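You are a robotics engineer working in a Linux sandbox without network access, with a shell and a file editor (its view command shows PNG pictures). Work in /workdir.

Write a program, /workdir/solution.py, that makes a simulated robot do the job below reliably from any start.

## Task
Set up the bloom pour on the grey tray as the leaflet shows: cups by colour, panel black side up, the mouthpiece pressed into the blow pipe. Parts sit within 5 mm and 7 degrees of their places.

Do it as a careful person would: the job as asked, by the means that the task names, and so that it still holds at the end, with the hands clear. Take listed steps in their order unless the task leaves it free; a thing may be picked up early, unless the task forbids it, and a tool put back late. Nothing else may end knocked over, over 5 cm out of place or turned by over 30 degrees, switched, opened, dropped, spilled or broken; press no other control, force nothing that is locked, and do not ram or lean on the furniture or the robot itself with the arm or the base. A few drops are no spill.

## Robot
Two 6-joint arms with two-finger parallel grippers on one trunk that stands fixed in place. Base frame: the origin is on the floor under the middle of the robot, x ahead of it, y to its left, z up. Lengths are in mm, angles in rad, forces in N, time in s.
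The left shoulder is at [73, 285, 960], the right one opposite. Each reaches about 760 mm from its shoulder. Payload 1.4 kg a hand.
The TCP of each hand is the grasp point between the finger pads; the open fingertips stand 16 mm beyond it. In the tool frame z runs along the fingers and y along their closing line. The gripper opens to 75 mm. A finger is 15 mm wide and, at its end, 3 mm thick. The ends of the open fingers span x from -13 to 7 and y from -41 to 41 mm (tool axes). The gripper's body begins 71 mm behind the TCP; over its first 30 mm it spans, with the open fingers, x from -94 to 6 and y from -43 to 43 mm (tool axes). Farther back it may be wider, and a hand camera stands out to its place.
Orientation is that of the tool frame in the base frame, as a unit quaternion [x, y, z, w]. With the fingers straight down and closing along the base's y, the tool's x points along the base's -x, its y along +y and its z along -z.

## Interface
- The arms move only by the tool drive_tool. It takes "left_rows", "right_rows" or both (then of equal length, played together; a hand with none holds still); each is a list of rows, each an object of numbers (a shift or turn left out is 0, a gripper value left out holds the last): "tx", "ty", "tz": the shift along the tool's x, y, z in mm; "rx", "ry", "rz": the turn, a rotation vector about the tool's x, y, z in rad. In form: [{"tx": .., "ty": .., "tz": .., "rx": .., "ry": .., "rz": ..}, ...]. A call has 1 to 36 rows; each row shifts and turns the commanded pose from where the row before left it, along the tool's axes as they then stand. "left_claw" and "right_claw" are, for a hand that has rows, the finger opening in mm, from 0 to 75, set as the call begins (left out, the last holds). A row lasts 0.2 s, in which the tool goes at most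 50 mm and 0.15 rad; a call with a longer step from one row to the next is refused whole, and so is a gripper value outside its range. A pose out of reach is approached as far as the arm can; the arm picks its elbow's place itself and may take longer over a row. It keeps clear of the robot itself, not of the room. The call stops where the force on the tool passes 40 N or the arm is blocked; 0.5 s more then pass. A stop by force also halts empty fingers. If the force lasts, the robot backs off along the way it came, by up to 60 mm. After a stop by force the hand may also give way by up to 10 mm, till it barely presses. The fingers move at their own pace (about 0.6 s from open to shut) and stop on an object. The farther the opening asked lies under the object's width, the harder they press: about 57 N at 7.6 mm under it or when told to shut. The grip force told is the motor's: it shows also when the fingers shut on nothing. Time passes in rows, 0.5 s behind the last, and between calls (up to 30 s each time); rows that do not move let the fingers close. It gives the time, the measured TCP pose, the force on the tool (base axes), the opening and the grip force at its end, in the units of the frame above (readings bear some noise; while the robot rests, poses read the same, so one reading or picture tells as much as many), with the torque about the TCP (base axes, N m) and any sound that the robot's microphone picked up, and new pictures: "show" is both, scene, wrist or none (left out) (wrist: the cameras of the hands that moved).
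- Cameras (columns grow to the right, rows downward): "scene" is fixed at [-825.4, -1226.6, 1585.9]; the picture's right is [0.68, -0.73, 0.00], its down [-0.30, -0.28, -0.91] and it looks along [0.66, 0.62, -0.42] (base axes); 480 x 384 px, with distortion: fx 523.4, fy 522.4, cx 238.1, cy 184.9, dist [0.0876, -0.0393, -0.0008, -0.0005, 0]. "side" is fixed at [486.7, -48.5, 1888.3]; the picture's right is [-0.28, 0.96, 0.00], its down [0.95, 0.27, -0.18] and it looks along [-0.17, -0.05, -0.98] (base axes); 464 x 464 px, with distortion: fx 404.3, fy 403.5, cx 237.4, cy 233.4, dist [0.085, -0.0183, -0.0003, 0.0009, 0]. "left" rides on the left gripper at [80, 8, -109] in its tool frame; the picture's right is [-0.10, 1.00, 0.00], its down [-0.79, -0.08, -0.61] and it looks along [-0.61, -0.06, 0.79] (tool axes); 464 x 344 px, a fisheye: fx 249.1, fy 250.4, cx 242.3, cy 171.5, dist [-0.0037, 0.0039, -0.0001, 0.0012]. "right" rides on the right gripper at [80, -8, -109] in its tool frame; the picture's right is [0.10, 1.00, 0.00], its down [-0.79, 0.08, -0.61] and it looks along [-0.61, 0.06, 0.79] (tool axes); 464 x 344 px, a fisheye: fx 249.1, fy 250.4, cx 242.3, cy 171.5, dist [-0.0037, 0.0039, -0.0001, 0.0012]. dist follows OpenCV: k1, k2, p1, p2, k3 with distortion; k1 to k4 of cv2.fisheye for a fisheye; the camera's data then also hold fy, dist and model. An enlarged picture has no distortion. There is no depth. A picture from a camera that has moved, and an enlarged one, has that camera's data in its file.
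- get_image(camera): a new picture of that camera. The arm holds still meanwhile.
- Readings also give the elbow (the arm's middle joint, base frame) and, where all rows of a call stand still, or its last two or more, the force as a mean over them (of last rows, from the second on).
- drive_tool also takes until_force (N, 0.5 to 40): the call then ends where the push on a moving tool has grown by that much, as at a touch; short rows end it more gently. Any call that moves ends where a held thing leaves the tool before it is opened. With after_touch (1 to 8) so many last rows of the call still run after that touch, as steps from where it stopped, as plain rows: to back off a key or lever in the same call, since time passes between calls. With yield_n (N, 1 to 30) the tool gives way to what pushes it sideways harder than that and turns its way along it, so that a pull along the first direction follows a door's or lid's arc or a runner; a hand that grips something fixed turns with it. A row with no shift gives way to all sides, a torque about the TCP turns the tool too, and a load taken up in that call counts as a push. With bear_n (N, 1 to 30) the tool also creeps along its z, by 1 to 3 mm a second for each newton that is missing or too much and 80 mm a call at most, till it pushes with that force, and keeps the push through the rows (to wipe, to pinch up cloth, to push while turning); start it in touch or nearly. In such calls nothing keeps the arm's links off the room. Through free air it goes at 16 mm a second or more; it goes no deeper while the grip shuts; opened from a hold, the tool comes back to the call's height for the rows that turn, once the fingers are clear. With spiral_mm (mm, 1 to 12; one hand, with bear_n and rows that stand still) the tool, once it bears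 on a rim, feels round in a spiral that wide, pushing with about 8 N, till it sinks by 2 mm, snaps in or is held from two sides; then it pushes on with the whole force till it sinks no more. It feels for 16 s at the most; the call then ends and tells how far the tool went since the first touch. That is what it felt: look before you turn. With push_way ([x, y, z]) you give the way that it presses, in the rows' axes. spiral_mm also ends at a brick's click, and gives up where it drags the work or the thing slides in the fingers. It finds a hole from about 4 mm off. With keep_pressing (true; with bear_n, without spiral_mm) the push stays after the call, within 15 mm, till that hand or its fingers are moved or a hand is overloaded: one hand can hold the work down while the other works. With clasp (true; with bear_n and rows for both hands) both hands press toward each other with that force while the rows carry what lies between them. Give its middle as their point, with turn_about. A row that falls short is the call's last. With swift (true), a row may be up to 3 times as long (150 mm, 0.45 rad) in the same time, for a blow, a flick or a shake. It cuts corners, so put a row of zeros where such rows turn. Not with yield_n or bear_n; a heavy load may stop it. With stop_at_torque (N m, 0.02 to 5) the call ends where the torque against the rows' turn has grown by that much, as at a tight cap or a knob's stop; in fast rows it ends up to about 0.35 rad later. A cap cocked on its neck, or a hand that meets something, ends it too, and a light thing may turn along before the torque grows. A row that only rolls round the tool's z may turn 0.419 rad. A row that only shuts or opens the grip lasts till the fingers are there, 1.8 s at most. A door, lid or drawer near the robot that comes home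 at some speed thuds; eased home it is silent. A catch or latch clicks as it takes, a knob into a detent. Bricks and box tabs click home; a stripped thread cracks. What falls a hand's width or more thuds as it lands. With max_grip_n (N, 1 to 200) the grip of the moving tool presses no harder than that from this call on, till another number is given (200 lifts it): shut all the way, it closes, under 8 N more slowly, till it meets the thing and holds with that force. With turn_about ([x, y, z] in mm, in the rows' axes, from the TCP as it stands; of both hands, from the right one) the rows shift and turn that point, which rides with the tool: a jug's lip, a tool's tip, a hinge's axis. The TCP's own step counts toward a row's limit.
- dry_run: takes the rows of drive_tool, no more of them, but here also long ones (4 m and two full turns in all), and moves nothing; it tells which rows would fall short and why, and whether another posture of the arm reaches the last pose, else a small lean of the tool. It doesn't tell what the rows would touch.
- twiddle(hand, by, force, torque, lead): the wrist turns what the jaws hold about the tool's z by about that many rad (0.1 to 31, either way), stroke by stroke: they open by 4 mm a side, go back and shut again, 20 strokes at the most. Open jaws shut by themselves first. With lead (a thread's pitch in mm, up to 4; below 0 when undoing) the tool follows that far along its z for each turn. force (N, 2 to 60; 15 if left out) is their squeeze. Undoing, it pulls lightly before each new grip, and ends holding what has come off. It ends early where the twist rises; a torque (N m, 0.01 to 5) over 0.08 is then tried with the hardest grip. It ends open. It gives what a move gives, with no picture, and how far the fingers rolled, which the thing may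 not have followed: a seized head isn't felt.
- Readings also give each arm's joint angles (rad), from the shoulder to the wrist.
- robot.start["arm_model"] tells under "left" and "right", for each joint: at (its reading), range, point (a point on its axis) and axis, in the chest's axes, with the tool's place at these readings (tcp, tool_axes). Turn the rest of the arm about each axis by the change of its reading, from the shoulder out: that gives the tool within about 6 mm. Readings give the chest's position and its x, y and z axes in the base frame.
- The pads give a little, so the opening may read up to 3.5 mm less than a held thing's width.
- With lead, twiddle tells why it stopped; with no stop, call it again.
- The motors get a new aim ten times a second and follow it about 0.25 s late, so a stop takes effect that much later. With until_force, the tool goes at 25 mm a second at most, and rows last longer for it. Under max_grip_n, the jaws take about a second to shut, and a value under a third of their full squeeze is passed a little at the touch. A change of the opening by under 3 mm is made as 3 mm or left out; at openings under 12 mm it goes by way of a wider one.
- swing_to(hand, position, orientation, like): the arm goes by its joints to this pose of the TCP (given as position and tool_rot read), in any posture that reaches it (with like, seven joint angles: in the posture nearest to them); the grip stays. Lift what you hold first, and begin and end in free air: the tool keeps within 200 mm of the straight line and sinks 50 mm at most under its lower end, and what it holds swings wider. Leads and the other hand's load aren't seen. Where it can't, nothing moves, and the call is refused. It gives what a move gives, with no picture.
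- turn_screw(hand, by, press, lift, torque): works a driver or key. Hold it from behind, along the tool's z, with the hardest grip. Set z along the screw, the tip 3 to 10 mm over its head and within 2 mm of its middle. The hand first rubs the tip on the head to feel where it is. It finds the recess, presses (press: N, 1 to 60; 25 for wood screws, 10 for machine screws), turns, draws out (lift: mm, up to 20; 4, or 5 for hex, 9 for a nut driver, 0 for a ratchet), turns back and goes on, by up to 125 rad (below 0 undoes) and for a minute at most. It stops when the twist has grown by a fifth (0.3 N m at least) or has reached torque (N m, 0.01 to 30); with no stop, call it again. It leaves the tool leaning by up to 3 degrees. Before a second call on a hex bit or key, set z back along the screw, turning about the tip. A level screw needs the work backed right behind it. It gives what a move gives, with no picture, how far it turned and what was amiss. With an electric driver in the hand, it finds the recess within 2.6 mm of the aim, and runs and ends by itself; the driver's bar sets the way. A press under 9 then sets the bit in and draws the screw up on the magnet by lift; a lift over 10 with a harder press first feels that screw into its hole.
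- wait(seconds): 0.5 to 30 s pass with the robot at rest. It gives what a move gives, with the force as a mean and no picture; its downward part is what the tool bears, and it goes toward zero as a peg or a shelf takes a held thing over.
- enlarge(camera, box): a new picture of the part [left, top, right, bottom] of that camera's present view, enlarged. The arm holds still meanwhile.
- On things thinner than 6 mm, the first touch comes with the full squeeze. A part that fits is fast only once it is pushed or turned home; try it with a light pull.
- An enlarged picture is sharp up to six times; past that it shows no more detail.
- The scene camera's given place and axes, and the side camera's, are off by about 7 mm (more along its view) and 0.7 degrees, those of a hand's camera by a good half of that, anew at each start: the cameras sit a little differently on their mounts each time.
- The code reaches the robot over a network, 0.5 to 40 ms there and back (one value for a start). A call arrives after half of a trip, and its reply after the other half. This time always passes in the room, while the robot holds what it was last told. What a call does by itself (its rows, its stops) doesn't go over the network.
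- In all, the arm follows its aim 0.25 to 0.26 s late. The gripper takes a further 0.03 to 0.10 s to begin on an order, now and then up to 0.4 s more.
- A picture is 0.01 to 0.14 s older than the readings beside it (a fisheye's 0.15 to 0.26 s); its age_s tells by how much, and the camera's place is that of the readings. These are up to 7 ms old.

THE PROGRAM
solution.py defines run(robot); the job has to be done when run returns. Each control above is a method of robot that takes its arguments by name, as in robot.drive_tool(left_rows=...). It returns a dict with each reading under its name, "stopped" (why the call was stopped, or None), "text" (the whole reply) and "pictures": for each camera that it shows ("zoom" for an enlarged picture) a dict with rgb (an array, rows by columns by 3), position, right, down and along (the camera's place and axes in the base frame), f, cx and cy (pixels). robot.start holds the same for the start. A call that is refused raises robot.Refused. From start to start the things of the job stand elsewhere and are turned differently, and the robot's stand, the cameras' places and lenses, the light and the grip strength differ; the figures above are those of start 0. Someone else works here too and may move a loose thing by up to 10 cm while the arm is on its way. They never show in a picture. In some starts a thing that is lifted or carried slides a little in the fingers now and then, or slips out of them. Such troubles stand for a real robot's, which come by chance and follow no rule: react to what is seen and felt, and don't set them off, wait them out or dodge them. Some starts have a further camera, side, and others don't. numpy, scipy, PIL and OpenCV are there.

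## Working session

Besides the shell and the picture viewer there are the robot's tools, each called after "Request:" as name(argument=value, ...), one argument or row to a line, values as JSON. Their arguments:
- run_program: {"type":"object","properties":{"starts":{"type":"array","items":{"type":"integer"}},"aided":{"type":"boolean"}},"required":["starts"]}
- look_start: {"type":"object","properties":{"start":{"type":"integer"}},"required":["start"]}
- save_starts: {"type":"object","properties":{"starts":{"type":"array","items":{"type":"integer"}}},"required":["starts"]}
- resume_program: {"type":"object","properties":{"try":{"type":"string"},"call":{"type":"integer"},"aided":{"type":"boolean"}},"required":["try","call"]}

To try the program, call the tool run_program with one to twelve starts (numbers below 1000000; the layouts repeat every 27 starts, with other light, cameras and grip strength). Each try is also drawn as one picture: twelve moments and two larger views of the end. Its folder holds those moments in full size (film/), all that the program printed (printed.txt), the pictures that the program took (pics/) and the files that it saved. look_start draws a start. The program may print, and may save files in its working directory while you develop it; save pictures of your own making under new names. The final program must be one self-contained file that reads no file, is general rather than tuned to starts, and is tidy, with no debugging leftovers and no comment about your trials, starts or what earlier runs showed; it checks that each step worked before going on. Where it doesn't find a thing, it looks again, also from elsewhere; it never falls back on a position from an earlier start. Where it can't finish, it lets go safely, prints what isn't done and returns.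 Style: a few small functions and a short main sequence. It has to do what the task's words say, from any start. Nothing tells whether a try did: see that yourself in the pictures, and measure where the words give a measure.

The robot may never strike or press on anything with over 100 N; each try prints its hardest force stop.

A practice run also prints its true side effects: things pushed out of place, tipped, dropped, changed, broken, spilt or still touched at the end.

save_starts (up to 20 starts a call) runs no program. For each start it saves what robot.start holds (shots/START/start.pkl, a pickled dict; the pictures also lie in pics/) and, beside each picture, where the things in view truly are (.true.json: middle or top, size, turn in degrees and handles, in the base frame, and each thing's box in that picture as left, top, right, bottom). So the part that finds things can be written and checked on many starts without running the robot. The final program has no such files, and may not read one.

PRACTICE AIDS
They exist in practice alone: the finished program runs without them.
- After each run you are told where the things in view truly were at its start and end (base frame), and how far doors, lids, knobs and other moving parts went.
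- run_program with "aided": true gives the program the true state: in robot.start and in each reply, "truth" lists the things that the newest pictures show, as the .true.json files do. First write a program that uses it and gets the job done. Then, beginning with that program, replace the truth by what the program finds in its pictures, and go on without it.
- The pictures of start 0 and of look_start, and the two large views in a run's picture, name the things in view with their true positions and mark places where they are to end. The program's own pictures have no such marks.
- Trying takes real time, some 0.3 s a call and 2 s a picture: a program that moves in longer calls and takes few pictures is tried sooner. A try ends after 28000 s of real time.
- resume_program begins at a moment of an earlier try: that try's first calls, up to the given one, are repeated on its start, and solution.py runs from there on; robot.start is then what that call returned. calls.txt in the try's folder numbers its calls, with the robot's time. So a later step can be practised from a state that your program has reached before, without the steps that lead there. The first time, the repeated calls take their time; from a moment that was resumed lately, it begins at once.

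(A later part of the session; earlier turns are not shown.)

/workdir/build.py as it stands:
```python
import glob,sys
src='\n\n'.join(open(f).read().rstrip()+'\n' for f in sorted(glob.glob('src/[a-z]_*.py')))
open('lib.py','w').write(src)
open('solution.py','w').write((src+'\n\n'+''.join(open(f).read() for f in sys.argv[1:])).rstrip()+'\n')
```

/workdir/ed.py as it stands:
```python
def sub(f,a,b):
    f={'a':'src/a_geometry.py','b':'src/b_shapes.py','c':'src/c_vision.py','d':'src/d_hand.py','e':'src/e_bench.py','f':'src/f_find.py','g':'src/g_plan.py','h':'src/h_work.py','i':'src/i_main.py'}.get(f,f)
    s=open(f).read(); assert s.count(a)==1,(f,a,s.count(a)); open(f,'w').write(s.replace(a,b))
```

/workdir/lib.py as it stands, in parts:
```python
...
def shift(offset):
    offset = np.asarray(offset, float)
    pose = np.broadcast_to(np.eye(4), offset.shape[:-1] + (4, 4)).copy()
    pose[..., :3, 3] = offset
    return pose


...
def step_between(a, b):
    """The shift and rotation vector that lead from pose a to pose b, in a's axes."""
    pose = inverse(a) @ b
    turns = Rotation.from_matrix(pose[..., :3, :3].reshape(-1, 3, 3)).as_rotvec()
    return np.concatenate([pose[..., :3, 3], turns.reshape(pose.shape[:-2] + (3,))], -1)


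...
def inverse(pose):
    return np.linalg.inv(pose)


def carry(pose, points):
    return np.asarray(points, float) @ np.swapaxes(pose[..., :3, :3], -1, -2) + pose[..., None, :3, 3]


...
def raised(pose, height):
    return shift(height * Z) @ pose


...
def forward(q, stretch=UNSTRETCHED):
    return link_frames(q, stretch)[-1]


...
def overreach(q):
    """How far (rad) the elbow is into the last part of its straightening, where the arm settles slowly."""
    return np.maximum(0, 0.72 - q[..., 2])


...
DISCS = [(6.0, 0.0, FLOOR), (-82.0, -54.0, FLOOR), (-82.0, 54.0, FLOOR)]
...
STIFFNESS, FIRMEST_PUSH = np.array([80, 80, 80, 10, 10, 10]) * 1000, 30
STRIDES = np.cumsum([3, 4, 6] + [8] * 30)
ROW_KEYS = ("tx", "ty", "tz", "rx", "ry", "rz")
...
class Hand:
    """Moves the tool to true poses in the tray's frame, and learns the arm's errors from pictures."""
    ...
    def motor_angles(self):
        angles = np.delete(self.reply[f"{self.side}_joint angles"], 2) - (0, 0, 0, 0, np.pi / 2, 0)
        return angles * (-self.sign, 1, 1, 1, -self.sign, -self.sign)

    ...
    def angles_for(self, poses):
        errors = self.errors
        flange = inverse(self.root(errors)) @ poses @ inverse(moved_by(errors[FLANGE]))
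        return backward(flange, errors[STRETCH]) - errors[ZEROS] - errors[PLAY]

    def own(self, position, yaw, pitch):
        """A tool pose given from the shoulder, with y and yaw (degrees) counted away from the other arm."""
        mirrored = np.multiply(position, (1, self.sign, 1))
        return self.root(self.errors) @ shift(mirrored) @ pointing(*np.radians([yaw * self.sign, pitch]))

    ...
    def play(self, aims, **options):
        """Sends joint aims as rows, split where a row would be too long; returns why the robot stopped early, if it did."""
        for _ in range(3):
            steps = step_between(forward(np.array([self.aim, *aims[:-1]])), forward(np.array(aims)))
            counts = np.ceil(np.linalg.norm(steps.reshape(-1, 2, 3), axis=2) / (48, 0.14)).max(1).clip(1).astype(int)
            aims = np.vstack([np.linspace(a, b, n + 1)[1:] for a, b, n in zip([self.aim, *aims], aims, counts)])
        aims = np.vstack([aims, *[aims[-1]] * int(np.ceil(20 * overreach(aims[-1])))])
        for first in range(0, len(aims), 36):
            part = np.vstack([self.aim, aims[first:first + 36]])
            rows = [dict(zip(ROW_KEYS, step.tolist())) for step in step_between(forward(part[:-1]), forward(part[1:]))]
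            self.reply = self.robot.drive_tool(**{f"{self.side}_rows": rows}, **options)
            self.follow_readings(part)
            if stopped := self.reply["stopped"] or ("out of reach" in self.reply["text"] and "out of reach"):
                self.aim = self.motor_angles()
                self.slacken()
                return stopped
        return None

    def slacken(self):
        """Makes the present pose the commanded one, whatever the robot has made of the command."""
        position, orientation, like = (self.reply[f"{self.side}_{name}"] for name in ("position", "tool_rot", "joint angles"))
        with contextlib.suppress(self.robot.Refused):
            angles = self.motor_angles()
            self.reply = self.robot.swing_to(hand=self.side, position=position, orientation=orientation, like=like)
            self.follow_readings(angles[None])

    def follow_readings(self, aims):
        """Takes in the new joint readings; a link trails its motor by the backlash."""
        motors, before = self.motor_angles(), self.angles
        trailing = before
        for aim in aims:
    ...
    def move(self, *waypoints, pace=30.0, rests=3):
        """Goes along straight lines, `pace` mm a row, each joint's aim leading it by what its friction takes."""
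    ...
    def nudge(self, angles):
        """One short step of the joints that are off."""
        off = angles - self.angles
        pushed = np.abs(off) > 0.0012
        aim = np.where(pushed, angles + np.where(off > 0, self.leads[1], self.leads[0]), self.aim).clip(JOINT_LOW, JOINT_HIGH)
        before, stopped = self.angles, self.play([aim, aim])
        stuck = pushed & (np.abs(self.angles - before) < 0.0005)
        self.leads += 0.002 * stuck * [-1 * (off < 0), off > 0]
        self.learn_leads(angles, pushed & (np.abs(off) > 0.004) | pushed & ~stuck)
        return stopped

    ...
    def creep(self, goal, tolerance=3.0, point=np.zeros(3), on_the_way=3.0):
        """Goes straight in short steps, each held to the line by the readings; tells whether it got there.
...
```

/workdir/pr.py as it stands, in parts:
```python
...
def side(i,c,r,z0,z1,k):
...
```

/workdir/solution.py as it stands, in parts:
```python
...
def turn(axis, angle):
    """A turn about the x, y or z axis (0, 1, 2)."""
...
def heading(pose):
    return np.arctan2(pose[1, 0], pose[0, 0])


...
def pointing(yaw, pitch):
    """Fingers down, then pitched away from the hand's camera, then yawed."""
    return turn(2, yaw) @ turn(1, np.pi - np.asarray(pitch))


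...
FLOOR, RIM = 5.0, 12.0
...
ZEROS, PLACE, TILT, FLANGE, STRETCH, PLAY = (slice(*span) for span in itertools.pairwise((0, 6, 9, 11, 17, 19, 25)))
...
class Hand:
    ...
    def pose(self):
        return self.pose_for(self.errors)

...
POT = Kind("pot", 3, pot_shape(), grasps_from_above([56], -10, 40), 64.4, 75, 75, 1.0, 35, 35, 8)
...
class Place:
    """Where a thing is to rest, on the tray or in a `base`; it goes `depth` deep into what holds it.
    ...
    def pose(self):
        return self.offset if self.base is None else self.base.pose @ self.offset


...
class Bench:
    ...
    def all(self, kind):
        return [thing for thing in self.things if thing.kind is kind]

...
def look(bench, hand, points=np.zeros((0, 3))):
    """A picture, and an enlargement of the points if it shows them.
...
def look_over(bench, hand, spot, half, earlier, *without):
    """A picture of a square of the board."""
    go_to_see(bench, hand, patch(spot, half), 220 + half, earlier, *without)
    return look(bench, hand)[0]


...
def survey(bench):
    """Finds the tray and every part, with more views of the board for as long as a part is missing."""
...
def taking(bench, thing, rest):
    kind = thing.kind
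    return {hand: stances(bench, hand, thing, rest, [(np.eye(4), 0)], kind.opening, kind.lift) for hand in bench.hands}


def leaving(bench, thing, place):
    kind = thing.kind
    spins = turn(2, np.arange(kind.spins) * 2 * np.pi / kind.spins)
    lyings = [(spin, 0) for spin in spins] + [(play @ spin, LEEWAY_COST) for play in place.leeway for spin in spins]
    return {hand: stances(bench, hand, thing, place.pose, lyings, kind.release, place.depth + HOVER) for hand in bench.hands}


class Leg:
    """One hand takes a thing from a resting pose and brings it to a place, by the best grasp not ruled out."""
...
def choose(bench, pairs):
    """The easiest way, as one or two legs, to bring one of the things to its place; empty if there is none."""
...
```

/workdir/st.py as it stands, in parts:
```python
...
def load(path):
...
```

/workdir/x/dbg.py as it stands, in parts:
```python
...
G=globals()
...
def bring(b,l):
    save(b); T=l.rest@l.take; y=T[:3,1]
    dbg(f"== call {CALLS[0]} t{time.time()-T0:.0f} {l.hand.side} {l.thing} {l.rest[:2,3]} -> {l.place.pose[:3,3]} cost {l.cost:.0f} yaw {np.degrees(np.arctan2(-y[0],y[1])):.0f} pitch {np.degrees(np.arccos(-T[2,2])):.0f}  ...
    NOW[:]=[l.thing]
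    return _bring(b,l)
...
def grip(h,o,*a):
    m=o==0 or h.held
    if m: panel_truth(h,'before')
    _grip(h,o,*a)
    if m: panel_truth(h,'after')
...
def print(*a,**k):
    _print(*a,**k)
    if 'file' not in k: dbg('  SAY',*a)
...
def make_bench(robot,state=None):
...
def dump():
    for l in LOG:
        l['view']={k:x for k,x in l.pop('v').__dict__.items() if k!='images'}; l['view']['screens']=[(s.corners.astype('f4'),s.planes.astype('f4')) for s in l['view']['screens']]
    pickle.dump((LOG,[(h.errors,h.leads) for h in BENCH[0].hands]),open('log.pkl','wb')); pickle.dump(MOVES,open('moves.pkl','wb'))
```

```bash
cd /workdir; python - <<'E'
import pickle,glob,numpy as np
from lib import *
E=[];A=[]
for f in sorted(glob.glob('shots/*/start.pkl')):
    class R: start=pickle.load(open(f,'rb'))
    A.append(np.abs(np.array(R.start['chest axes'])-np.eye(3)).max())
    for s in('left','right'):
        h=Hand(R,s); T=shift(h.shoulder)@forward(h.angles); Q=shift(R.start[s+'_position']); Q[:3,:3]=Rotation.from_quat(R.start[s+'_tool_rot']).as_matrix()
        E.append(step_between(T,Q)*[1,1,1,1000,1000,1000])
print(max(A),np.mean(E,0).round(2),np.std(E,0).round(2))
E
python - <<'E'
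from ed import sub
sub('d','''            self.follow_readings(part)
            if stopped := self.reply["stopped"] or ("out of reach" in self.reply["text"] and "out of reach"):
                self.aim = self.motor_angles()
                self.slacken()
                return stopped
        return None

    def slacken(self):
        """Makes the present pose the commanded one, whatever the robot has made of the command."""
        position, orientation, like = (self.reply[f"{self.side}_{name}"] for name in ("position", "tool_rot", "joint angles"))
        with contextlib.suppress(self.robot.Refused):
            angles = self.motor_angles()
            self.reply = self.robot.swing_to(hand=self.side, position=position, orientation=orientation, like=like)
            self.follow_readings(angles[None])
''','''            self.follow_readings(part)
            if stopped := self.reply["stopped"] or ("out of reach" in self.reply["text"] and "out of reach"):
                self.aim = self.motor_angles()
                self.slacken()
                return stopped
        return None

    def swing(self, aim):
        """Gives the joints aims close by, and exactly so: rows miss them by what the elbow makes of a millimetre."""
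        tool = shift(self.shoulder) @ forward(aim)
        with contextlib.suppress(self.robot.Refused):
            self.reply = self.robot.swing_to(hand=self.side, position=tool[:3, 3].tolist(), like=self.reply[f"{self.side}_joint angles"],
                                             orientation=Rotation.from_matrix(tool[:3, :3]).as_quat().tolist())
            self.follow_readings(np.array([self.aim, aim]))

    def slacken(self):
        """Makes the present pose the commanded one, whatever the robot has made of the command."""
        self.swing(self.motor_angles())
''')
sub('d','''        before, stopped = self.angles, self.play([aim, aim])
''','''        before, exact = self.angles, aim[2] < STRETCHED
        if exact:
            self.swing(aim)
        stopped = self.play([aim] if exact else [aim, aim])
''')
sub('d','''STRIDES =''','''STRETCHED = 1.4
STRIDES =''')
sub('d','''        aims = np.vstack([aims, *[aims[-1]] * int(np.ceil(20 * overreach(aims[-1])))])
''','')
E
cat > x/s8.py <<'E'
def run(robot):
    global STRETCHED
    bench=make_bench(robot); r=bench.hands[0].robot
    for h in bench.hands[::-1]: h.move(h.rest,rests=0)
    for h,yaw,pitch in ((bench.hands[1],-90,55),(bench.hands[0],-20,25)):
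      for el in (1.5,1.15,0.9,0.75,0.6):
        C=np.array([h.own((x*0.85,-x*0.5,10),yaw,pitch) for x in np.arange(300,760,2.)]); Q=h.angles_for(C); top=C[np.abs(Q[:,2]-el).argmin()]
        for STRETCHED in (0,9):
            h.move(raised(top,25)@shift((15,10,-25))); h.move(top); pt=np.array([0,0,0.])+inverse(top)[:3,:3]@(-100*Z); out=[]; c=CALLS[0]; t=h.reply['time_s']
            for dz,tol,otw in ((-11,1.5,3),(-14,0.8,3),(-22,1.6,1.2),(-64,1.6,3)):
                start=carry(h.pose,[pt])[0]; ok=h.creep(raised(top,dz),tol,pt,otw); P_=np.array([carry(T,[pt])[0] for T in TR]); d=P_-carry(raised(top,dz),[pt])[0]
                out.append(f"n{len(TR)}{'' if ok else 'F'} w{np.linalg.norm(d[1:,:2],axis=1).max(initial=0):.1f} z{d[:,2].min():.0f}")
            print(h.side[0],el,'swing' if STRETCHED else 'rows ',' | '.join(out),CALLS[0]-c,round(h.reply['time_s']-t))
      h.move(h.rest)
E
python build.py x/dbg.py x/s8.py
```

```text
0.0004 [ 0.07 -0.11 -0.01  0.14  0.18 -0.1 ] [0.28 0.25 0.27 1.13 0.95 0.97]
```

Request:
run_program(
  starts=[1],
)

```text
start 1: the program ran to its end; ended at 627 s after 691 calls; force stops 0; side effects: none; picture: runs/062_start1/film.png
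truly, at the start (base frame, mm): stand pot middle [542.0, 387.0, 759.0], turned -130.0 degrees; stand pot middle [567.0, 525.0, 759.0], turned 175.0 degrees; primed oval panel middle [367.0, 452.0, 787.0], turned -90.0 degrees; mixing stick middle [583.0, -45.0, 794.0], turned 0.0 degrees; lidded black paint cup middle [392.0, -158.0, 754.0], turned -90.0 degrees; lidded white paint cup middle [317.0, -238.0, 754.0], turned -90.0 degrees; stand pot middle [487.0, -150.0, 759.0], turned -80.0 degrees; lidded pink paint cup middle [317.0, -158.0, 754.0], turned -90.0 degrees; mixing stick middle [583.0, -168.0, 794.0], turned 0.0 degrees; mixing stick middle [583.0, -86.0, 794.0], turned 0.0 degrees; lidded yellow paint cup middle [317.0, -78.0, 754.0], turned -90.0 degrees; mixing stick middle [583.0, -209.0, 794.0], turned 0.0 degrees; lidded purple paint cup middle [392.0, -78.0, 754.0], turned -90.0 degrees; activator bottle middle [487.0, -63.0, 771.0], turned 91.0 degrees; short blow pipe middle [477.0, -245.0, 802.0], turned 180.0 degrees; mixing stick middle [583.0, -127.0, 794.0], turned 0.0 degrees
truly, at the end (base frame, mm): stand pot middle [542.0, 387.0, 759.0], turned -130.0 degrees; stand pot middle [567.0, 525.0, 759.0], turned 175.0 degrees; primed oval panel middle [367.0, 452.0, 787.0], turned -90.0 degrees; mixing stick middle [583.0, -45.0, 794.0], turned 0.0 degrees; lidded black paint cup middle [392.0, -158.0, 754.0], turned -90.0 degrees; lidded white paint cup middle [317.0, -238.0, 754.0], turned -90.0 degrees; stand pot middle [487.0, -150.0, 759.0], turned -80.0 degrees; lidded pink paint cup middle [317.0, -158.0, 754.0], turned -90.0 degrees; mixing stick middle [583.0, -168.0, 794.0], turned 0.0 degrees; mixing stick middle [583.0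, -86.0, 794.0], turned 0.0 degrees; lidded yellow paint cup middle [317.0, -78.0, 754.0], turned -90.0 degrees; mixing stick middle [583.0, -209.0, 794.0], turned 0.0 degrees; lidded purple paint cup middle [392.0, -78.0, 754.0], turned -90.0 degrees; activator bottle middle [487.0, -63.0, 771.0], turned 91.0 degrees; short blow pipe middle [477.0, -245.0, 802.0], turned 180.0 degrees; mixing stick middle [583.0, -127.0, 794.0], turned 0.0 degrees
r 1.5 rows  n3 w1.2 z0 | n1 w0.0 z-1 | n5 w1.6 z-4 | n7 w2.6 z1 16 15
r 1.5 swing n2 w0.5 z-0 | n1 w0.0 z-2 | n3 w1.6 z1 | n7 w1.0 z0 26 20
r 1.15 rows  n3 w0.4 z1 | n2 w0.6 z-1 | n2 w0.5 z1 | n7 w1.2 z-2 14 13
r 1.15 swing n6 w1.8 z-2 | n7 w4.1 z-3 | n2 w1.4 z1 | n7 w1.8 z0 44 33
r 0.9 rows  n5 w1.8 z-4 | n8 w2.4 z-3 | n13 w4.3 z-3 | n7 w1.3 z-1 33 32
r 0.9 swing n3 w2.0 z-2 | n3 w1.0 z-5 | n9 w2.1 z1 | n9 w2.4 z-1 48 36
r 0.75 rows  n7 w4.0 z-5 | n8 w5.6 z-3 | n2 w0.6 z1 | n7 w1.1 z1 24 23
r 0.75 swing n3 w1.9 z1 | n5 w2.4 z-2 | n9 w2.4 z-1 | n7 w1.8 z2 48 36
r 0.6 rows  n14F w6.7 z-7 | n3 w1.2 z-0 | n16 w9.6 z-11 | n8 w4.9 z-0 41 39
r 0.6 swing n4 w1.3 z0 | n6 w4.3 z-6 | n7 w4.2 z-2 | n13 w3.6 z-4 60 45
l 1.5 rows  n3 w1.9 z0 | n7 w2.1 z-4 | n3 w1.0 z1 | n7 w2.1 z0 20 19
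l 1.5 swing n3 w1.0 z2 | n2 w0.3 z-2 | n2 w1.2 z1 | n7 w2.3 z1 28 21
l 1.15 rows  n4 w2.5 z-2 | n2 w0.8 z-0 | n2 w0.3 z1 | n7 w2.0 z0 15 14
l 1.15 swing n5 w1.5 z-4 | n2 w0.8 z-1 | n2 w1.1 z-0 | n7 w2.0 z-0 32 24
l 0.9 rows  n2 w0.8 z0 | n4 w4.8 z-3 | n7 w5.4 z-5 | n14 w6.3 z-2 27 26
l 0.9 swing n5 w1.8 z0 | n1 w0.0 z-1 | n2 w0.7 z2 | n7 w1.6 z1 30 23
l 0.75 rows  n5 w2.9 z-3 | n3 w1.1 z-4 | n3 w1.5 z1 | n7 w2.4 z2 18 17
l 0.75 swing n3 w1.4 z-1 | n7F w3.9 z-1 | n7 w6.0 z-4 | n8 w1.8 z-2 50 38
l 0.6 rows  n10 w3.4 z-7 | n7F w4.3 z-5 | n7F w4.6 z4 | n9 w4.3 z-1 33 32
l 0.6 swing n2 w1.4 z-1 | n2 w0.6 z-2 | n4 w1.3 z0 | n12 w2.6 z-3 40 30
```

```bash
cd /workdir; python - <<'E'
import re
s=open('x/s8.py').read()
E
cat > mk2.py <<'E'
import pickle,sys,numpy as np
np.set_printoptions(precision=0,suppress=True,linewidth=200)
from lib import *
E
sed -i 's/^def run(robot):/def run(robot):\n    import atexit/' x/s8.py; tail -c 0 x/s8.py; ls runs/062_start1; sed -n 1,12p runs/062_start1/dbg.txt
```

```text
calls.txt
dbg.txt
film
film.png
pics
printed.txt
solution.py
  creep 10mm n3  [ 0.5 -0.3  0.4] w1.4 f2
  creep 3mm n1  [ 0.1 -0.5 -1.2] w0.6 f3
  creep 7mm n5  [ 0.2 -0.2 -0.8] w1.6 f3
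  creep 41mm n7  [1.3 0.6 1.2] w2.4 f3
  SAY r 1.5 rows  n3 w1.2 z0 | n1 w0.0 z-1 | n5 w1.6 z-4 | n7 w2.6 z1 16 15
  creep 8mm n4  [-0.3 -0.4 -0.1] w0.5 f5
  creep 3mm n2  [-0.1  0.1 -1.5] w0.3 f3
  creep 6mm n6  [ 0.6 -0.6  1.3] w1.7 f2
  creep 43mm n14  [1.  0.3 0.3] w1.0 f2
  SAY r 1.5 swing n2 w0.5 z-0 | n1 w0.0 z-2 | n3 w1.6 z1 | n7 w1.0 z0 26 20
  creep 11mm n3  [-0.1 -0.3  1.2] w1.8 f3
  creep 4mm n2  [-0.5  0.3 -1.1] w1.0 f3
```

```bash
cd /workdir; python - <<'E'
from ed import sub
sub('d','''        angles = self.angles_for(goal)
        for _ in range(7):''','''        angles, height = self.angles_for(goal), max(2.5, tolerance + 1)
        for _ in range(7):''')
sub('d','''            if np.linalg.norm(miss[:2]) < tolerance and abs(miss[2]) < tolerance + 1:
                return True
            fine = np.linalg.norm(miss[:2]) < 3 and abs(miss[2]) < tolerance + 1
''','''            if np.linalg.norm(miss[:2]) < tolerance and abs(miss[2]) < height:
                return True
            fine = np.linalg.norm(miss[:2]) < 3.5 and abs(miss[2]) < height
''')
sub('d','STRETCHED = 1.4','STRETCHED = 1.1')
sub('g','''    angles = hand.angles_for(rest @ tools)
''','''    angles = hand.angles_for(raised(rest @ tools, height))
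''')
E
python build.py; cat sh2.py mc.py | head -70; ls *.py
```

```text
from off import *
import sys
# overlays of the tray marks and logged things on logged views: RUN cols scale idx...
LOG=pickle.load(open(sys.argv[1]+'/log.pkl','rb'))[0]
marks=tray_shape()[0]; K={k.name:k for k in (CUP,BOTTLE,POT,PANEL,STICK,PIPE,MOUTHPIECE)}
k=float(sys.argv[3]); ims=[]
for i in [int(a) for a in sys.argv[4:]]:
    l=LOG[i]; v=logview(l); kk=k*464/v.rgb.shape[1]
    th=[]
    for n,p,pose in l['things']:
        t=Thing(K[n],pose)
        if p: t.shape=cup_shape(p,True)
        th.append(t)
    sol=[s for t in th for s in t.solids]
    im=draw(v,visible_edges(v,marks,np.eye(4),sol)[:,POINT],kk,(0,0,255),r=0.7)
    for t in th:
        e=visible_edges(v,t.shape,t.pose,[s for o in th if o is not t for s in o.solids])
        draw(v,carry(t.pose,e[:,POINT]),kk,(0,255,0),im,0.7)
    im=im[::-1,::-1].copy(); cv2.putText(im,f"{i} {l['tag'][:40]}",(3,14),0,0.5,(0,255,255),1); ims.append(im)
mont(ims,'v/a.png',int(sys.argv[2]),1)
from lay import *
import sys
from pl import desc
def fresh(n,seed):
    b=fake(n); rng=np.random.default_rng(seed+100*n)
    for h in b.hands: h.errors[ZEROS]=np.radians(rng.normal(0,(.4,.6,.6,1.5,1.6,2.2))); h.errors[PLACE]+=rng.normal(0,3,3); park(h)
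    for t in b.things: b.homes[t.kind].append(t.pose)
    return b,rng
def sim(b,p,rng):
    h,t=p.hand,p.thing; k=t.kind; s=''
    if not any(b.route(h,h.pose,t.pose@p.come@shift(-k.back*Z),k.opening) for _ in range(3)): s+='!ROUTE1'
    T=p.place.pose@turn(2,heading(p.leave@inverse(p.grasp)))
    t.put(T@moved_by(rng.normal(0,(.6,.6,0,0,0,.012)))); t.place=p.place
    if not any(b.route(h,p.place.pose@p.go@shift(-k.back*Z),h.pose,k.release) for _ in range(3)): s+='!ROUTE3'
    return s
def job(n,seed,only):
    b,rng=fresh(n,seed); t0=time.time(); out=[]
    for kind,places in leaflet_steps(b):
        if only and kind.name not in only:
            for p in places:
                t=[t for t in b.all(kind) if t.place is None and t.paint==p.paint][0]; t.put(p.pose); t.place=p
            continue
        s=[]
        def bring(b,leg): s.append((f'{leg.thing.pose[1,3]:.0f}>{leg.place.pose[1,3]:.0f}:' if kind is STICK else '')+desc(leg)+sim(b,leg,rng)); return True
        lib.bring=bring
        try: lib.fill(b,kind,places)
        except Trouble as e: s.append(f'NONE {e}')
        out.append(kind.name+' '+' '.join(s))
    print(n,seed,OFFS[n%27],f't{time.time()-t0:.0f}',' | '.join(out),flush=True)
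import lib
if __name__=='__main__':
    for n in sys.argv[3:]:
        for seed in range(int(sys.argv[2])): job(int(n),seed,None if sys.argv[1]=='all' else sys.argv[1])
an1.py
an2.py
an3.py
an4.py
an5.py
an6.py
an7.py
an8.py
an9.py
ba.py
ba2.py
build.py
cf.py
dt.py
dt2.py
dt3.py
dt4.py
e1.py
e2.py
e3.py
e4.py
e5.py
e50.py
ed.py
edge0.py
el.py
el2.py
exp_base.py
ff.py
ff2.py
fg.py
fg2.py
fg3.py
fr.py
fr2.py
gd.py
gd2.py
gd3.py
gd4.py
gd5.py
gd6.py
kin.py
ks.py
lay.py
lf.py
lib.py
mc.py
mj.py
mk2.py
mont.py
mv.py
ob.py
ob2.py
ob3.py
off.py
pl.py
pl2.py
pl3.py
pl4.py
pl5.py
pl6.py
pn.py
pp.py
pr.py
q1.py
q2.py
q3.py
q4.py
rim.py
rs.py
sh.py
sh2.py
sl.py
solution.py
sq.py
sq2.py
st.py
t1.py
t2.py
t3.py
tr.py
vis0.py
why.py
```

```bash
cd /workdir; cat > x/s6.py <<'E'
def origin(): return np.r_[np.round((np.array([47.7,73.1])-BENCH[0].hands[1].errors[PLACE][:2])/50)*50+(342.3,-3.1),729]
def true_pot(T,p): return min((x for x in T if 'pot' in x['name']),key=lambda x:np.linalg.norm(p+origin()-x['centre']))
def where(h,p=None):
    x=true_pot(h.robot.get_image(camera='scene')['truth'] if 0 else h.reply['truth'],h.pose[:3,3] if p is None else p); return np.array(x['centre'])-origin(),x['yaw'],x.get('tilt',0)
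def rel(h):
    c,y,t=where(h); p=carry(inverse(h.pose),[c])[0]; return p,(np.degrees(heading(h.pose))-y+15)%30-15,t
def run(robot):
  bench=make_bench(robot); rng=np.random.default_rng(int(abs(robot.start['left_position'][0])*100)); n=int(rng.integers(6))
  try:
    for h in bench.hands[::-1]: h.move(h.rest,rests=0)
    survey(bench); T1=time.time(); h=bench.hands[0]
    t=min(bench.all(POT),key=lambda t:abs(t.pose[1,3]-230)); home=Place(shift((-35,55,FLOOR)))
    leg=[l for l in [Leg(t,t.pose,home,{h:taking(bench,t,t.pose)[h]},{h:leaving(bench,t,home)[h]})]] if 0 else None
    t.shunned[1]=1000; bring(bench,choose(bench,[(t,home)])[0]); h.grip(75); look_over(bench,h,(-35,30),60,[]); p=t.pose[:3,3]+30*Z
    while time.time()-T1<SPAN:
        n+=1; dg=(-2,0,1.5)[n%3]; pitch=(0,30)[n%2]; H=14 if time.time()-T1<0.6*SPAN else 60
        c,y,tilt=where(h,p)
        if tilt>8 or abs(c[1])>330: print('gone',c,tilt); break
        T=shift((c[0],c[1],c[2]+26))@pointing(np.radians(rng.uniform(-55,-25)),np.radians(pitch))
        h.move(raised(h.pose,max(0,105-h.pose[2,3])),T@shift(-42*Z),rests=1); look(bench,h); h.creep(T@shift(-30*Z)); h.creep(T,1.5)
        h.grip(64.4-0.3*(h.pose-T)[2,3]+dg); q=h.squeeze; gap=h.gap
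        h.move(raised(h.pose,H+35-c[2]),pace=8); p0,y0,t0=rel(h); tag=f"dg{dg} p{pitch} H{H} gap{gap} q{q},{h.squeeze} y{y0:.0f} x{p0[0]:.0f},{p0[2]:.0f}"
        if where(h)[0][2]<c[2]+5: print(tag,'not lifted'); h.grip(75); p=c; continue
        base=h.pose; t1=h.reply['time_s']; lost=False; fa=0
        def spot(x,y,yaw): G=turn(2,yaw)@base; G[:3,3]=(x,y,base[2,3]); return G
        while h.reply['time_s']-t1<HOLD and not lost:
            s=h.move(*[spot(rng.uniform(-70,10),(-85,90)[k%2],rng.uniform(-0.3,0.3)+(-0.2,0.1)[k%2]) for k in range(5)],rests=0)
            lost=np.linalg.norm(rel(h)[0]-p0)>15; fa+=bool(s) and not lost
        p1,y1,t1_=rel(h)
        print(tag,'LOST' if lost else 'ok',f"t{h.reply['time_s']-t1:.0f} fa{fa} d",(p1-p0).round(),f'y{y1:.0f} t{t1_}')
        if not lost: h.move(spot(-35,55,0),pace=20); h.move(raised(h.pose,35-where(h)[0][2]-1),pace=8)
        h.grip(75); p=where(h)[0]; h.creep(h.pose@shift(-22*Z))
  except Exception as e: traceback.print_exc(limit=-2)
  dump()
SPAN=1000; HOLD=40
E
python build.py x/dbg.py x/s6.py; cp solution.py /tmp/sol_s6.py; python build.py; cp /tmp/sol_s6.py solution.py; (nohup python mc.py stick 2 0 1 6 7 3 2 > /tmp/mc1.txt 2>&1 &)
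```

```text
(no output)
```

Request:
run_program(
  starts=[0,13,2,5],
  aided=true,
)

```text
start 0: the program ran to its end; ended at 192 s after 120 calls; force stops 0; side effects: none; picture: runs/063_start0/film.png
truly, at the start (base frame, mm): stand pot middle [472.0, 236.0, 759.0], turned -101.0 degrees; stand pot middle [442.0, 362.0, 759.0], turned 180.0 degrees; primed oval panel middle [267.0, 302.0, 787.0], turned -90.0 degrees; mixing stick middle [483.0, -195.0, 794.0], turned 0.0 degrees; lidded black paint cup middle [292.0, -308.0, 754.0], turned -90.0 degrees; lidded white paint cup middle [220.0, -404.0, 754.0], turned -76.0 degrees; stand pot middle [387.0, -300.0, 759.0], turned -80.0 degrees; lidded pink paint cup middle [217.0, -308.0, 754.0], turned -90.0 degrees; mixing stick middle [483.0, -318.0, 794.0], turned 0.0 degrees; mixing stick middle [483.0, -236.0, 794.0], turned 0.0 degrees; lidded yellow paint cup middle [217.0, -228.0, 754.0], turned -90.0 degrees; mixing stick middle [483.0, -359.0, 794.0], turned 0.0 degrees; lidded purple paint cup middle [292.0, -228.0, 754.0], turned -90.0 degrees; activator bottle middle [326.0, -403.0, 771.0], turned -24.0 degrees; short blow pipe middle [377.0, -395.0, 802.0], turned 180.0 degrees; mixing stick middle [483.0, -277.0, 794.0], turned 0.0 degrees
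truly, at the end (base frame, mm): stand pot middle [327.0, -102.0, 766.0], turned -49.0 degrees; stand pot middle [442.0, 362.0, 759.0], turned 180.0 degrees; primed oval panel middle [267.0, 302.0, 787.0], turned -90.0 degrees; mixing stick middle [483.0, -195.0, 794.0], turned 0.0 degrees; lidded black paint cup middle [292.0, -308.0, 754.0], turned -90.0 degrees; lidded white paint cup middle [220.0, -404.0, 754.0], turned -76.0 degrees; stand pot middle [387.0, -300.0, 759.0], turned -80.0 degrees; lidded pink paint cup middle [217.0, -308.0, 754.0], turned -90.0 degrees; mixing stick middle [483.0, -318.0, 794.0], turned 0.0 degrees; mixing stick middle [483.0, -236.0, 794.0], turned 0.0 degrees; lidded yellow paint cup middle [217.0, -228.0, 754.0], turned -90.0 degrees; mixing stick middle [483.0, -359.0, 794.0], turned 0.0 degrees; lidded purple paint cup middle [292.0, -228.0, 754.0], turned -90.0 degrees; activator bottle middle [326.0, -403.0, 771.0], turned -24.0 degrees; short blow pipe middle [377.0, -395.0, 802.0], turned 180.0 degrees; mixing stick middle [483.0, -277.0, 794.0], turned 0.0 degrees
dg0 p30 H14 gap64.3 q1.6,1.2 y-0 x15,22 LOST t12 fa3 d [18. -7. 17.] y-6 t2
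Traceback (most recent call last):
  File "solution.py", line 2011, in run
    h.move(raised(h.pose,max(0,105-h.pose[2,3])),T@shift(-42*Z),rests=1); look(bench,h); h.creep(T@shift(-30*Z)); h.creep(T,1.5)
    ~~~~~~^^^^^^^^^^^^^^^^^^^^^^^^^^^^^^^^^^^^^^^^^^^^^^^^^^^^^^^^^^^^^^
  File "solution.py", line 780, in move
    raise NoWay(f"the {self.side} arm cannot reach")
<run_path>.NoWay: the left arm cannot reach

start 13: the program ran to its end; ended at 220 s after 108 calls; force stops 0; side effects: none; picture: runs/063_start13/film.png
truly, at the start (base frame, mm): stand pot middle [442.0, 287.0, 759.0], turned -130.0 degrees; stand pot middle [442.0, 412.0, 759.0], turned 180.0 degrees; primed oval panel middle [267.0, 352.0, 787.0], turned -90.0 degrees; mixing stick middle [483.0, -145.0, 794.0], turned 0.0 degrees; lidded black paint cup middle [292.0, -258.0, 754.0], turned -90.0 degrees; lidded white paint cup middle [217.0, -338.0, 754.0], turned -90.0 degrees; stand pot middle [387.0, -250.0, 759.0], turned -80.0 degrees; lidded pink paint cup middle [217.0, -258.0, 754.0], turned -90.0 degrees; mixing stick middle [483.0, -268.0, 794.0], turned 0.0 degrees; mixing stick middle [483.0, -186.0, 794.0], turned 0.0 degrees; lidded yellow paint cup middle [217.0, -178.0, 754.0], turned -90.0 degrees; mixing stick middle [483.0, -309.0, 794.0], turned 0.0 degrees; lidded purple paint cup middle [292.0, -178.0, 754.0], turned -90.0 degrees; activator bottle middle [292.0, -338.0, 771.0], turned -90.0 degrees; short blow pipe middle [377.0, -345.0, 802.0], turned 180.0 degrees; mixing stick middle [483.0, -227.0, 794.0], turned 0.0 degrees
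truly, at the end (base frame, mm): stand pot middle [309.0, 109.0, 773.0], turned 136.0 degrees; stand pot middle [442.0, 412.0, 759.0], turned 180.0 degrees; primed oval panel middle [267.0, 352.0, 787.0], turned -90.0 degrees; mixing stick middle [483.0, -145.0, 794.0], turned 0.0 degrees; lidded black paint cup middle [292.0, -258.0, 754.0], turned -90.0 degrees; lidded white paint cup middle [217.0, -338.0, 754.0], turned -90.0 degrees; stand pot middle [387.0, -250.0, 759.0], turned -80.0 degrees; lidded pink paint cup middle [217.0, -258.0, 754.0], turned -90.0 degrees; mixing stick middle [483.0, -268.0, 794.0], turned 0.0 degrees; mixing stick middle [483.0, -186.0, 794.0], turned 0.0 degrees; lidded yellow paint cup middle [217.0, -178.0, 754.0], turned -90.0 degrees; mixing stick middle [483.0, -309.0, 794.0], turned 0.0 degrees; lidded purple paint cup middle [292.0, -178.0, 754.0], turned -90.0 degrees; activator bottle middle [292.0, -338.0, 771.0], turned -90.0 degrees; short blow pipe middle [377.0, -345.0, 802.0], turned 180.0 degrees; mixing stick middle [483.0, -227.0, 794.0], turned 0.0 degrees
Traceback (most recent call last):
  File "solution.py", line 1965, in relocate
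    def relocate(b,t,*h): dbg(f'  RELOCATE {t}'); _relocate(b,t,*h); dbg(f'  found {t}',t.pose[:3,3])
                                                  ~~~~~~~~~^^^^^^^^
  File "solution.py", line 1503, in relocate
    raise Lost(f"the {thing} was not found again")
<run_path>.Lost: the pot was not found again

start 2: the program ran to its end; ended at 222 s after 156 calls; force stops 0; side effects: none; picture: runs/063_start2/film.png
truly, at the start (base frame, mm): stand pot middle [442.0, 287.0, 759.0], turned -130.0 degrees; stand pot middle [442.0, 412.0, 759.0], turned 180.0 degrees; primed oval panel middle [267.0, 352.0, 787.0], turned -90.0 degrees; mixing stick middle [483.0, -145.0, 794.0], turned 0.0 degrees; lidded black paint cup middle [292.0, -258.0, 754.0], turned -90.0 degrees; lidded white paint cup middle [217.0, -338.0, 754.0], turned -90.0 degrees; stand pot middle [387.0, -250.0, 759.0], turned -80.0 degrees; lidded pink paint cup middle [195.0, -246.0, 754.0], turned -167.0 degrees; mixing stick middle [483.0, -268.0, 794.0], turned 0.0 degrees; mixing stick middle [483.0, -186.0, 794.0], turned 0.0 degrees; lidded yellow paint cup middle [217.0, -178.0, 754.0], turned -90.0 degrees; mixing stick middle [483.0, -309.0, 794.0], turned 0.0 degrees; lidded purple paint cup middle [292.0, -178.0, 754.0], turned -90.0 degrees; activator bottle middle [322.0, -367.0, 771.0], turned -68.0 degrees; short blow pipe middle [377.0, -345.0, 802.0], turned 180.0 degrees; mixing stick middle [483.0, -227.0, 794.0], turned 0.0 degrees
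truly, at the end (base frame, mm): stand pot middle [299.0, 109.0, 770.0], turned -126.0 degrees; stand pot middle [442.0, 412.0, 759.0], turned 180.0 degrees; primed oval panel middle [267.0, 352.0, 787.0], turned -90.0 degrees; mixing stick middle [483.0, -145.0, 794.0], turned 0.0 degrees; lidded black paint cup middle [292.0, -258.0, 754.0], turned -90.0 degrees; lidded white paint cup middle [217.0, -338.0, 754.0], turned -90.0 degrees; stand pot middle [387.0, -250.0, 759.0], turned -80.0 degrees; lidded pink paint cup middle [195.0, -246.0, 754.0], turned -167.0 degrees; mixing stick middle [483.0, -268.0, 794.0], turned 0.0 degrees; mixing stick middle [483.0, -186.0, 794.0], turned 0.0 degrees; lidded yellow paint cup middle [217.0, -178.0, 754.0], turned -90.0 degrees; mixing stick middle [483.0, -309.0, 794.0], turned 0.0 degrees; lidded purple paint cup middle [292.0, -178.0, 754.0], turned -90.0 degrees; activator bottle middle [322.0, -367.0, 771.0], turned -68.0 degrees; short blow pipe middle [377.0, -345.0, 802.0], turned 180.0 degrees; mixing stick middle [483.0, -227.0, 794.0], turned 0.0 degrees
dg0 p30 H14 gap63.6 q0.5,0.6 y-4 x17,22 not lifted
dg1.5 p0 H14 gap65.5 q0.1,0.1 y-14 x-2,26 not lifted
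dg-2 p30 H14 gap62.1 q2.7,2.5 y-3 x13,23 not lifted
dg0 p0 H14 gap65.0 q0.0,0.1 y11 x6,31 not lifted
gone [-43.3  62.1  41. ] 9

start 5: the program ran to its end; ended at 240 s after 129 calls; force stops 0; side effects: none; picture: runs/063_start5/film.png
truly, at the start (base frame, mm): stand pot middle [427.0, 244.0, 759.0], turned 14.0 degrees; stand pot middle [442.0, 362.0, 759.0], turned 180.0 degrees; primed oval panel middle [267.0, 302.0, 787.0], turned -90.0 degrees; mixing stick middle [483.0, -195.0, 794.0], turned 0.0 degrees; lidded black paint cup middle [292.0, -308.0, 754.0], turned -90.0 degrees; lidded white paint cup middle [213.0, -409.0, 754.0], turned -137.0 degrees; stand pot middle [387.0, -300.0, 759.0], turned -80.0 degrees; lidded pink paint cup middle [217.0, -308.0, 754.0], turned -90.0 degrees; mixing stick middle [483.0, -318.0, 794.0], turned 0.0 degrees; mixing stick middle [483.0, -236.0, 794.0], turned 0.0 degrees; lidded yellow paint cup middle [217.0, -228.0, 754.0], turned -90.0 degrees; mixing stick middle [483.0, -359.0, 794.0], turned 0.0 degrees; lidded purple paint cup middle [292.0, -228.0, 754.0], turned -90.0 degrees; activator bottle middle [291.0, -404.0, 771.0], turned -168.0 degrees; short blow pipe middle [377.0, -395.0, 802.0], turned -180.0 degrees; mixing stick middle [483.0, -277.0, 794.0], turned 0.0 degrees
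truly, at the end (base frame, mm): stand pot middle [309.0, 60.0, 773.0], turned -30.0 degrees; stand pot middle [442.0, 362.0, 759.0], turned 180.0 degrees; primed oval panel middle [267.0, 302.0, 787.0], turned -90.0 degrees; mixing stick middle [483.0, -195.0, 794.0], turned 0.0 degrees; lidded black paint cup middle [292.0, -308.0, 754.0], turned -90.0 degrees; lidded white paint cup middle [213.0, -409.0, 754.0], turned -137.0 degrees; stand pot middle [387.0, -300.0, 759.0], turned -80.0 degrees; lidded pink paint cup middle [217.0, -308.0, 754.0], turned -90.0 degrees; mixing stick middle [483.0, -318.0, 794.0], turned 0.0 degrees; mixing stick middle [483.0, -236.0, 794.0], turned 0.0 degrees; lidded yellow paint cup middle [217.0, -228.0, 754.0], turned -90.0 degrees; mixing stick middle [483.0, -359.0, 794.0], turned 0.0 degrees; lidded purple paint cup middle [292.0, -228.0, 754.0], turned -90.0 degrees; activator bottle middle [291.0, -404.0, 771.0], turned -168.0 degrees; short blow pipe middle [377.0, -395.0, 802.0], turned 180.0 degrees; mixing stick middle [483.0, -277.0, 794.0], turned 0.0 degrees
Traceback (most recent call last):
  File "solution.py", line 1965, in relocate
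    def relocate(b,t,*h): dbg(f'  RELOCATE {t}'); _relocate(b,t,*h); dbg(f'  found {t}',t.pose[:3,3])
                                                  ~~~~~~~~~^^^^^^^^
  File "solution.py", line 1503, in relocate
    raise Lost(f"the {thing} was not found again")
<run_path>.Lost: the pot was not found again
```

```bash
cd /workdir; python - <<'E'
s=open('x/s6.py').read()
s=s.replace("home=Place(shift((-35,55,FLOOR)))","home=Place(shift(DISCS[int(np.argmin(np.abs(np.array(DISCS)[:,1])))]),10)")
s=s.replace("H=14 if","H=28 if").replace("else 60","else 60")
s=s.replace("spot(rng.uniform(-70,10),(-85,90)[k%2]","spot(rng.uniform(-80,0),(-55,95)[k%2]")
s=s.replace("if tilt>8 or","if tilt>12 or").replace("rng.uniform(-55,-25)","rng.uniform(-75,-45)")
s=s.replace("h.move(spot(-35,55,0),pace=20); h.move(raised(h.pose,35-where(h)[0][2]-1),pace=8)","h.move(spot(6,0,0),pace=20); h.creep(shift((6,0,47)-where(h)[0])@h.pose,1.5); h.creep(raised(h.pose,35-where(h)[0][2]-1))")
s=s.replace("h.move(raised(h.pose,H+35-c[2]),pace=8)","h.creep(raised(h.pose,13)); h.move(raised(h.pose,H+22-c[2]),pace=8)")
s=s.replace("    while time.time()-T1<SPAN:\n","    while time.time()-T1<SPAN:\n      try:\n").replace("  except Exception as e:","      except NoWay: print('noway'); h.grip(75); h.move(raised(h.pose,50)); p=h.pose[:3,3]\n  except Exception as e:")
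open('x/s6.py','w').write(s)
E
cat /tmp/mc1.txt | cut -c1-260; cp lib.py /tmp/lib_keep.py; python build.py x/dbg.py x/s6.py
```

```text
0 0 (0, 0) t14 stick -315>126:r[6+4 y-0 p50 h100] -356>63:r[6+4 y-0 p30 h100] -274>0:r[4+4 y-0 p20 h119] -233>-63:r[4+4 y-0 p20 h119] -192>-126:r[3+4 y-0 p10 h100]
0 1 (0, 0) t13 stick -315>126:r[6+4 y-0 p50 h100] -356>63:r[6+4 y-0 p30 h100] -274>0:r[4+4 y-0 p20 h119] -233>-63:r[4+4 y-0 p10 h119] -192>-126:r[3+4 y-0 p10 h100]
1 0 (100, 150) t14 stick -192>126:l[9+14 y-0 p50 h88s] -233>63:l[5+11 y-0 p60 h119s] -315>0:r[5+10 y-0 p70 h119s] -274>-63:r[3+7 y-0 p60 h88s] -356>-126:r[6+7 y-0 p50 h100s]
1 1 (100, 150) t20 stick -192>126:l[9+11 y-0 p50 h88s] -233>0:r[5+10 y-0 p70 h119s] -315>-192:r[4+4 y-0 p40 h119] -193>63:l[4+11 y1 p50 h100] -274>-63:r[3+7 y-0 p60 h88s] -356>-126:r[6+7 y-0 p50 h100s]
6 0 (100, 100) t12 stick -192>126:l[9+9 y-0 p60 h88s] -315>63:r[5+10 y-0 p70 h119s] -233>0:r[5+7 y-0 p70 h119] -274>-63:r[3+4 y-0 p60 h88] -356>-126:r[6+4 y-0 p50 h100]
6 1 (100, 100) t12 stick -192>126:l[8+10 y-0 p60 h88s] -315>63:r[5+12 y-0 p70 h119s] -233>0:r[5+7 y-0 p70 h119] -274>-126:r[3+7 y-0 p50 h100s] -356>-63:r[7+11 y-0 p50 h110s]
7 0 (50, 50) t14 stick -192>126:l[9+4 y-0 p60 h88] -315>63:r[6+6 y-0 p50 h100] -356>0:r[5+4 y-0 p40 h88] -233>-63:r[4+4 y-0 p40 h119] -274>-126:r[3+4 y-0 p20 h100]
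7 1 (50, 50) t13 stick -192>126:l[6+6 y-0 p60 h100] -356>63:r[6+5 y-0 p50 h100] -315>0:r[6+4 y-0 p50 h100] -233>-63:r[4+4 y-0 p40 h119] -274>-126:r[3+4 y-0 p20 h100]
3 0 (50, 0) t11 stick -274>126:r[6+5 y-0 p60 h100] -315>63:r[6+4 y-0 p50 h100] -233>0:r[4+4 y-0 p40 h119] -192>-63:r[3+4 y-0 p20 h88] -356>-126:r[3+4 y-0 p10 h100]
3 1 (50, 0) t11 stick -274>126:r[6+5 y-0 p60 h100] -315>63:r[6+4 y-0 p50 h100] -233>0:r[4+4 y-0 p40 h119] -192>-63:r[3+4 y-0 p20 h88] -356>-126:r[4+4 y-0 p20 h100]
2 0 (0, 50) t35 stick -192>126:l[5+4 y-0 p50 h110] -315>63:r[4+5 y-0 p40 h119] -274>0:r[4+4 y-0 p30 h119] -233>-63:r[3+4 y-0 p20 h100] -356>-126:r[3+4 y-0 p10 h100]
2 1 (0, 50) t36 stick -356>126:r[6+4 y-0 p50 h100] -315>63:r[4+4 y-0 p40 h119] -274>0:r[4+4 y-0 p30 h119] -233>-63:r[4+4 y-0 p20 h119] -192>-126:r[4+4 y-0 p10 h100]
```

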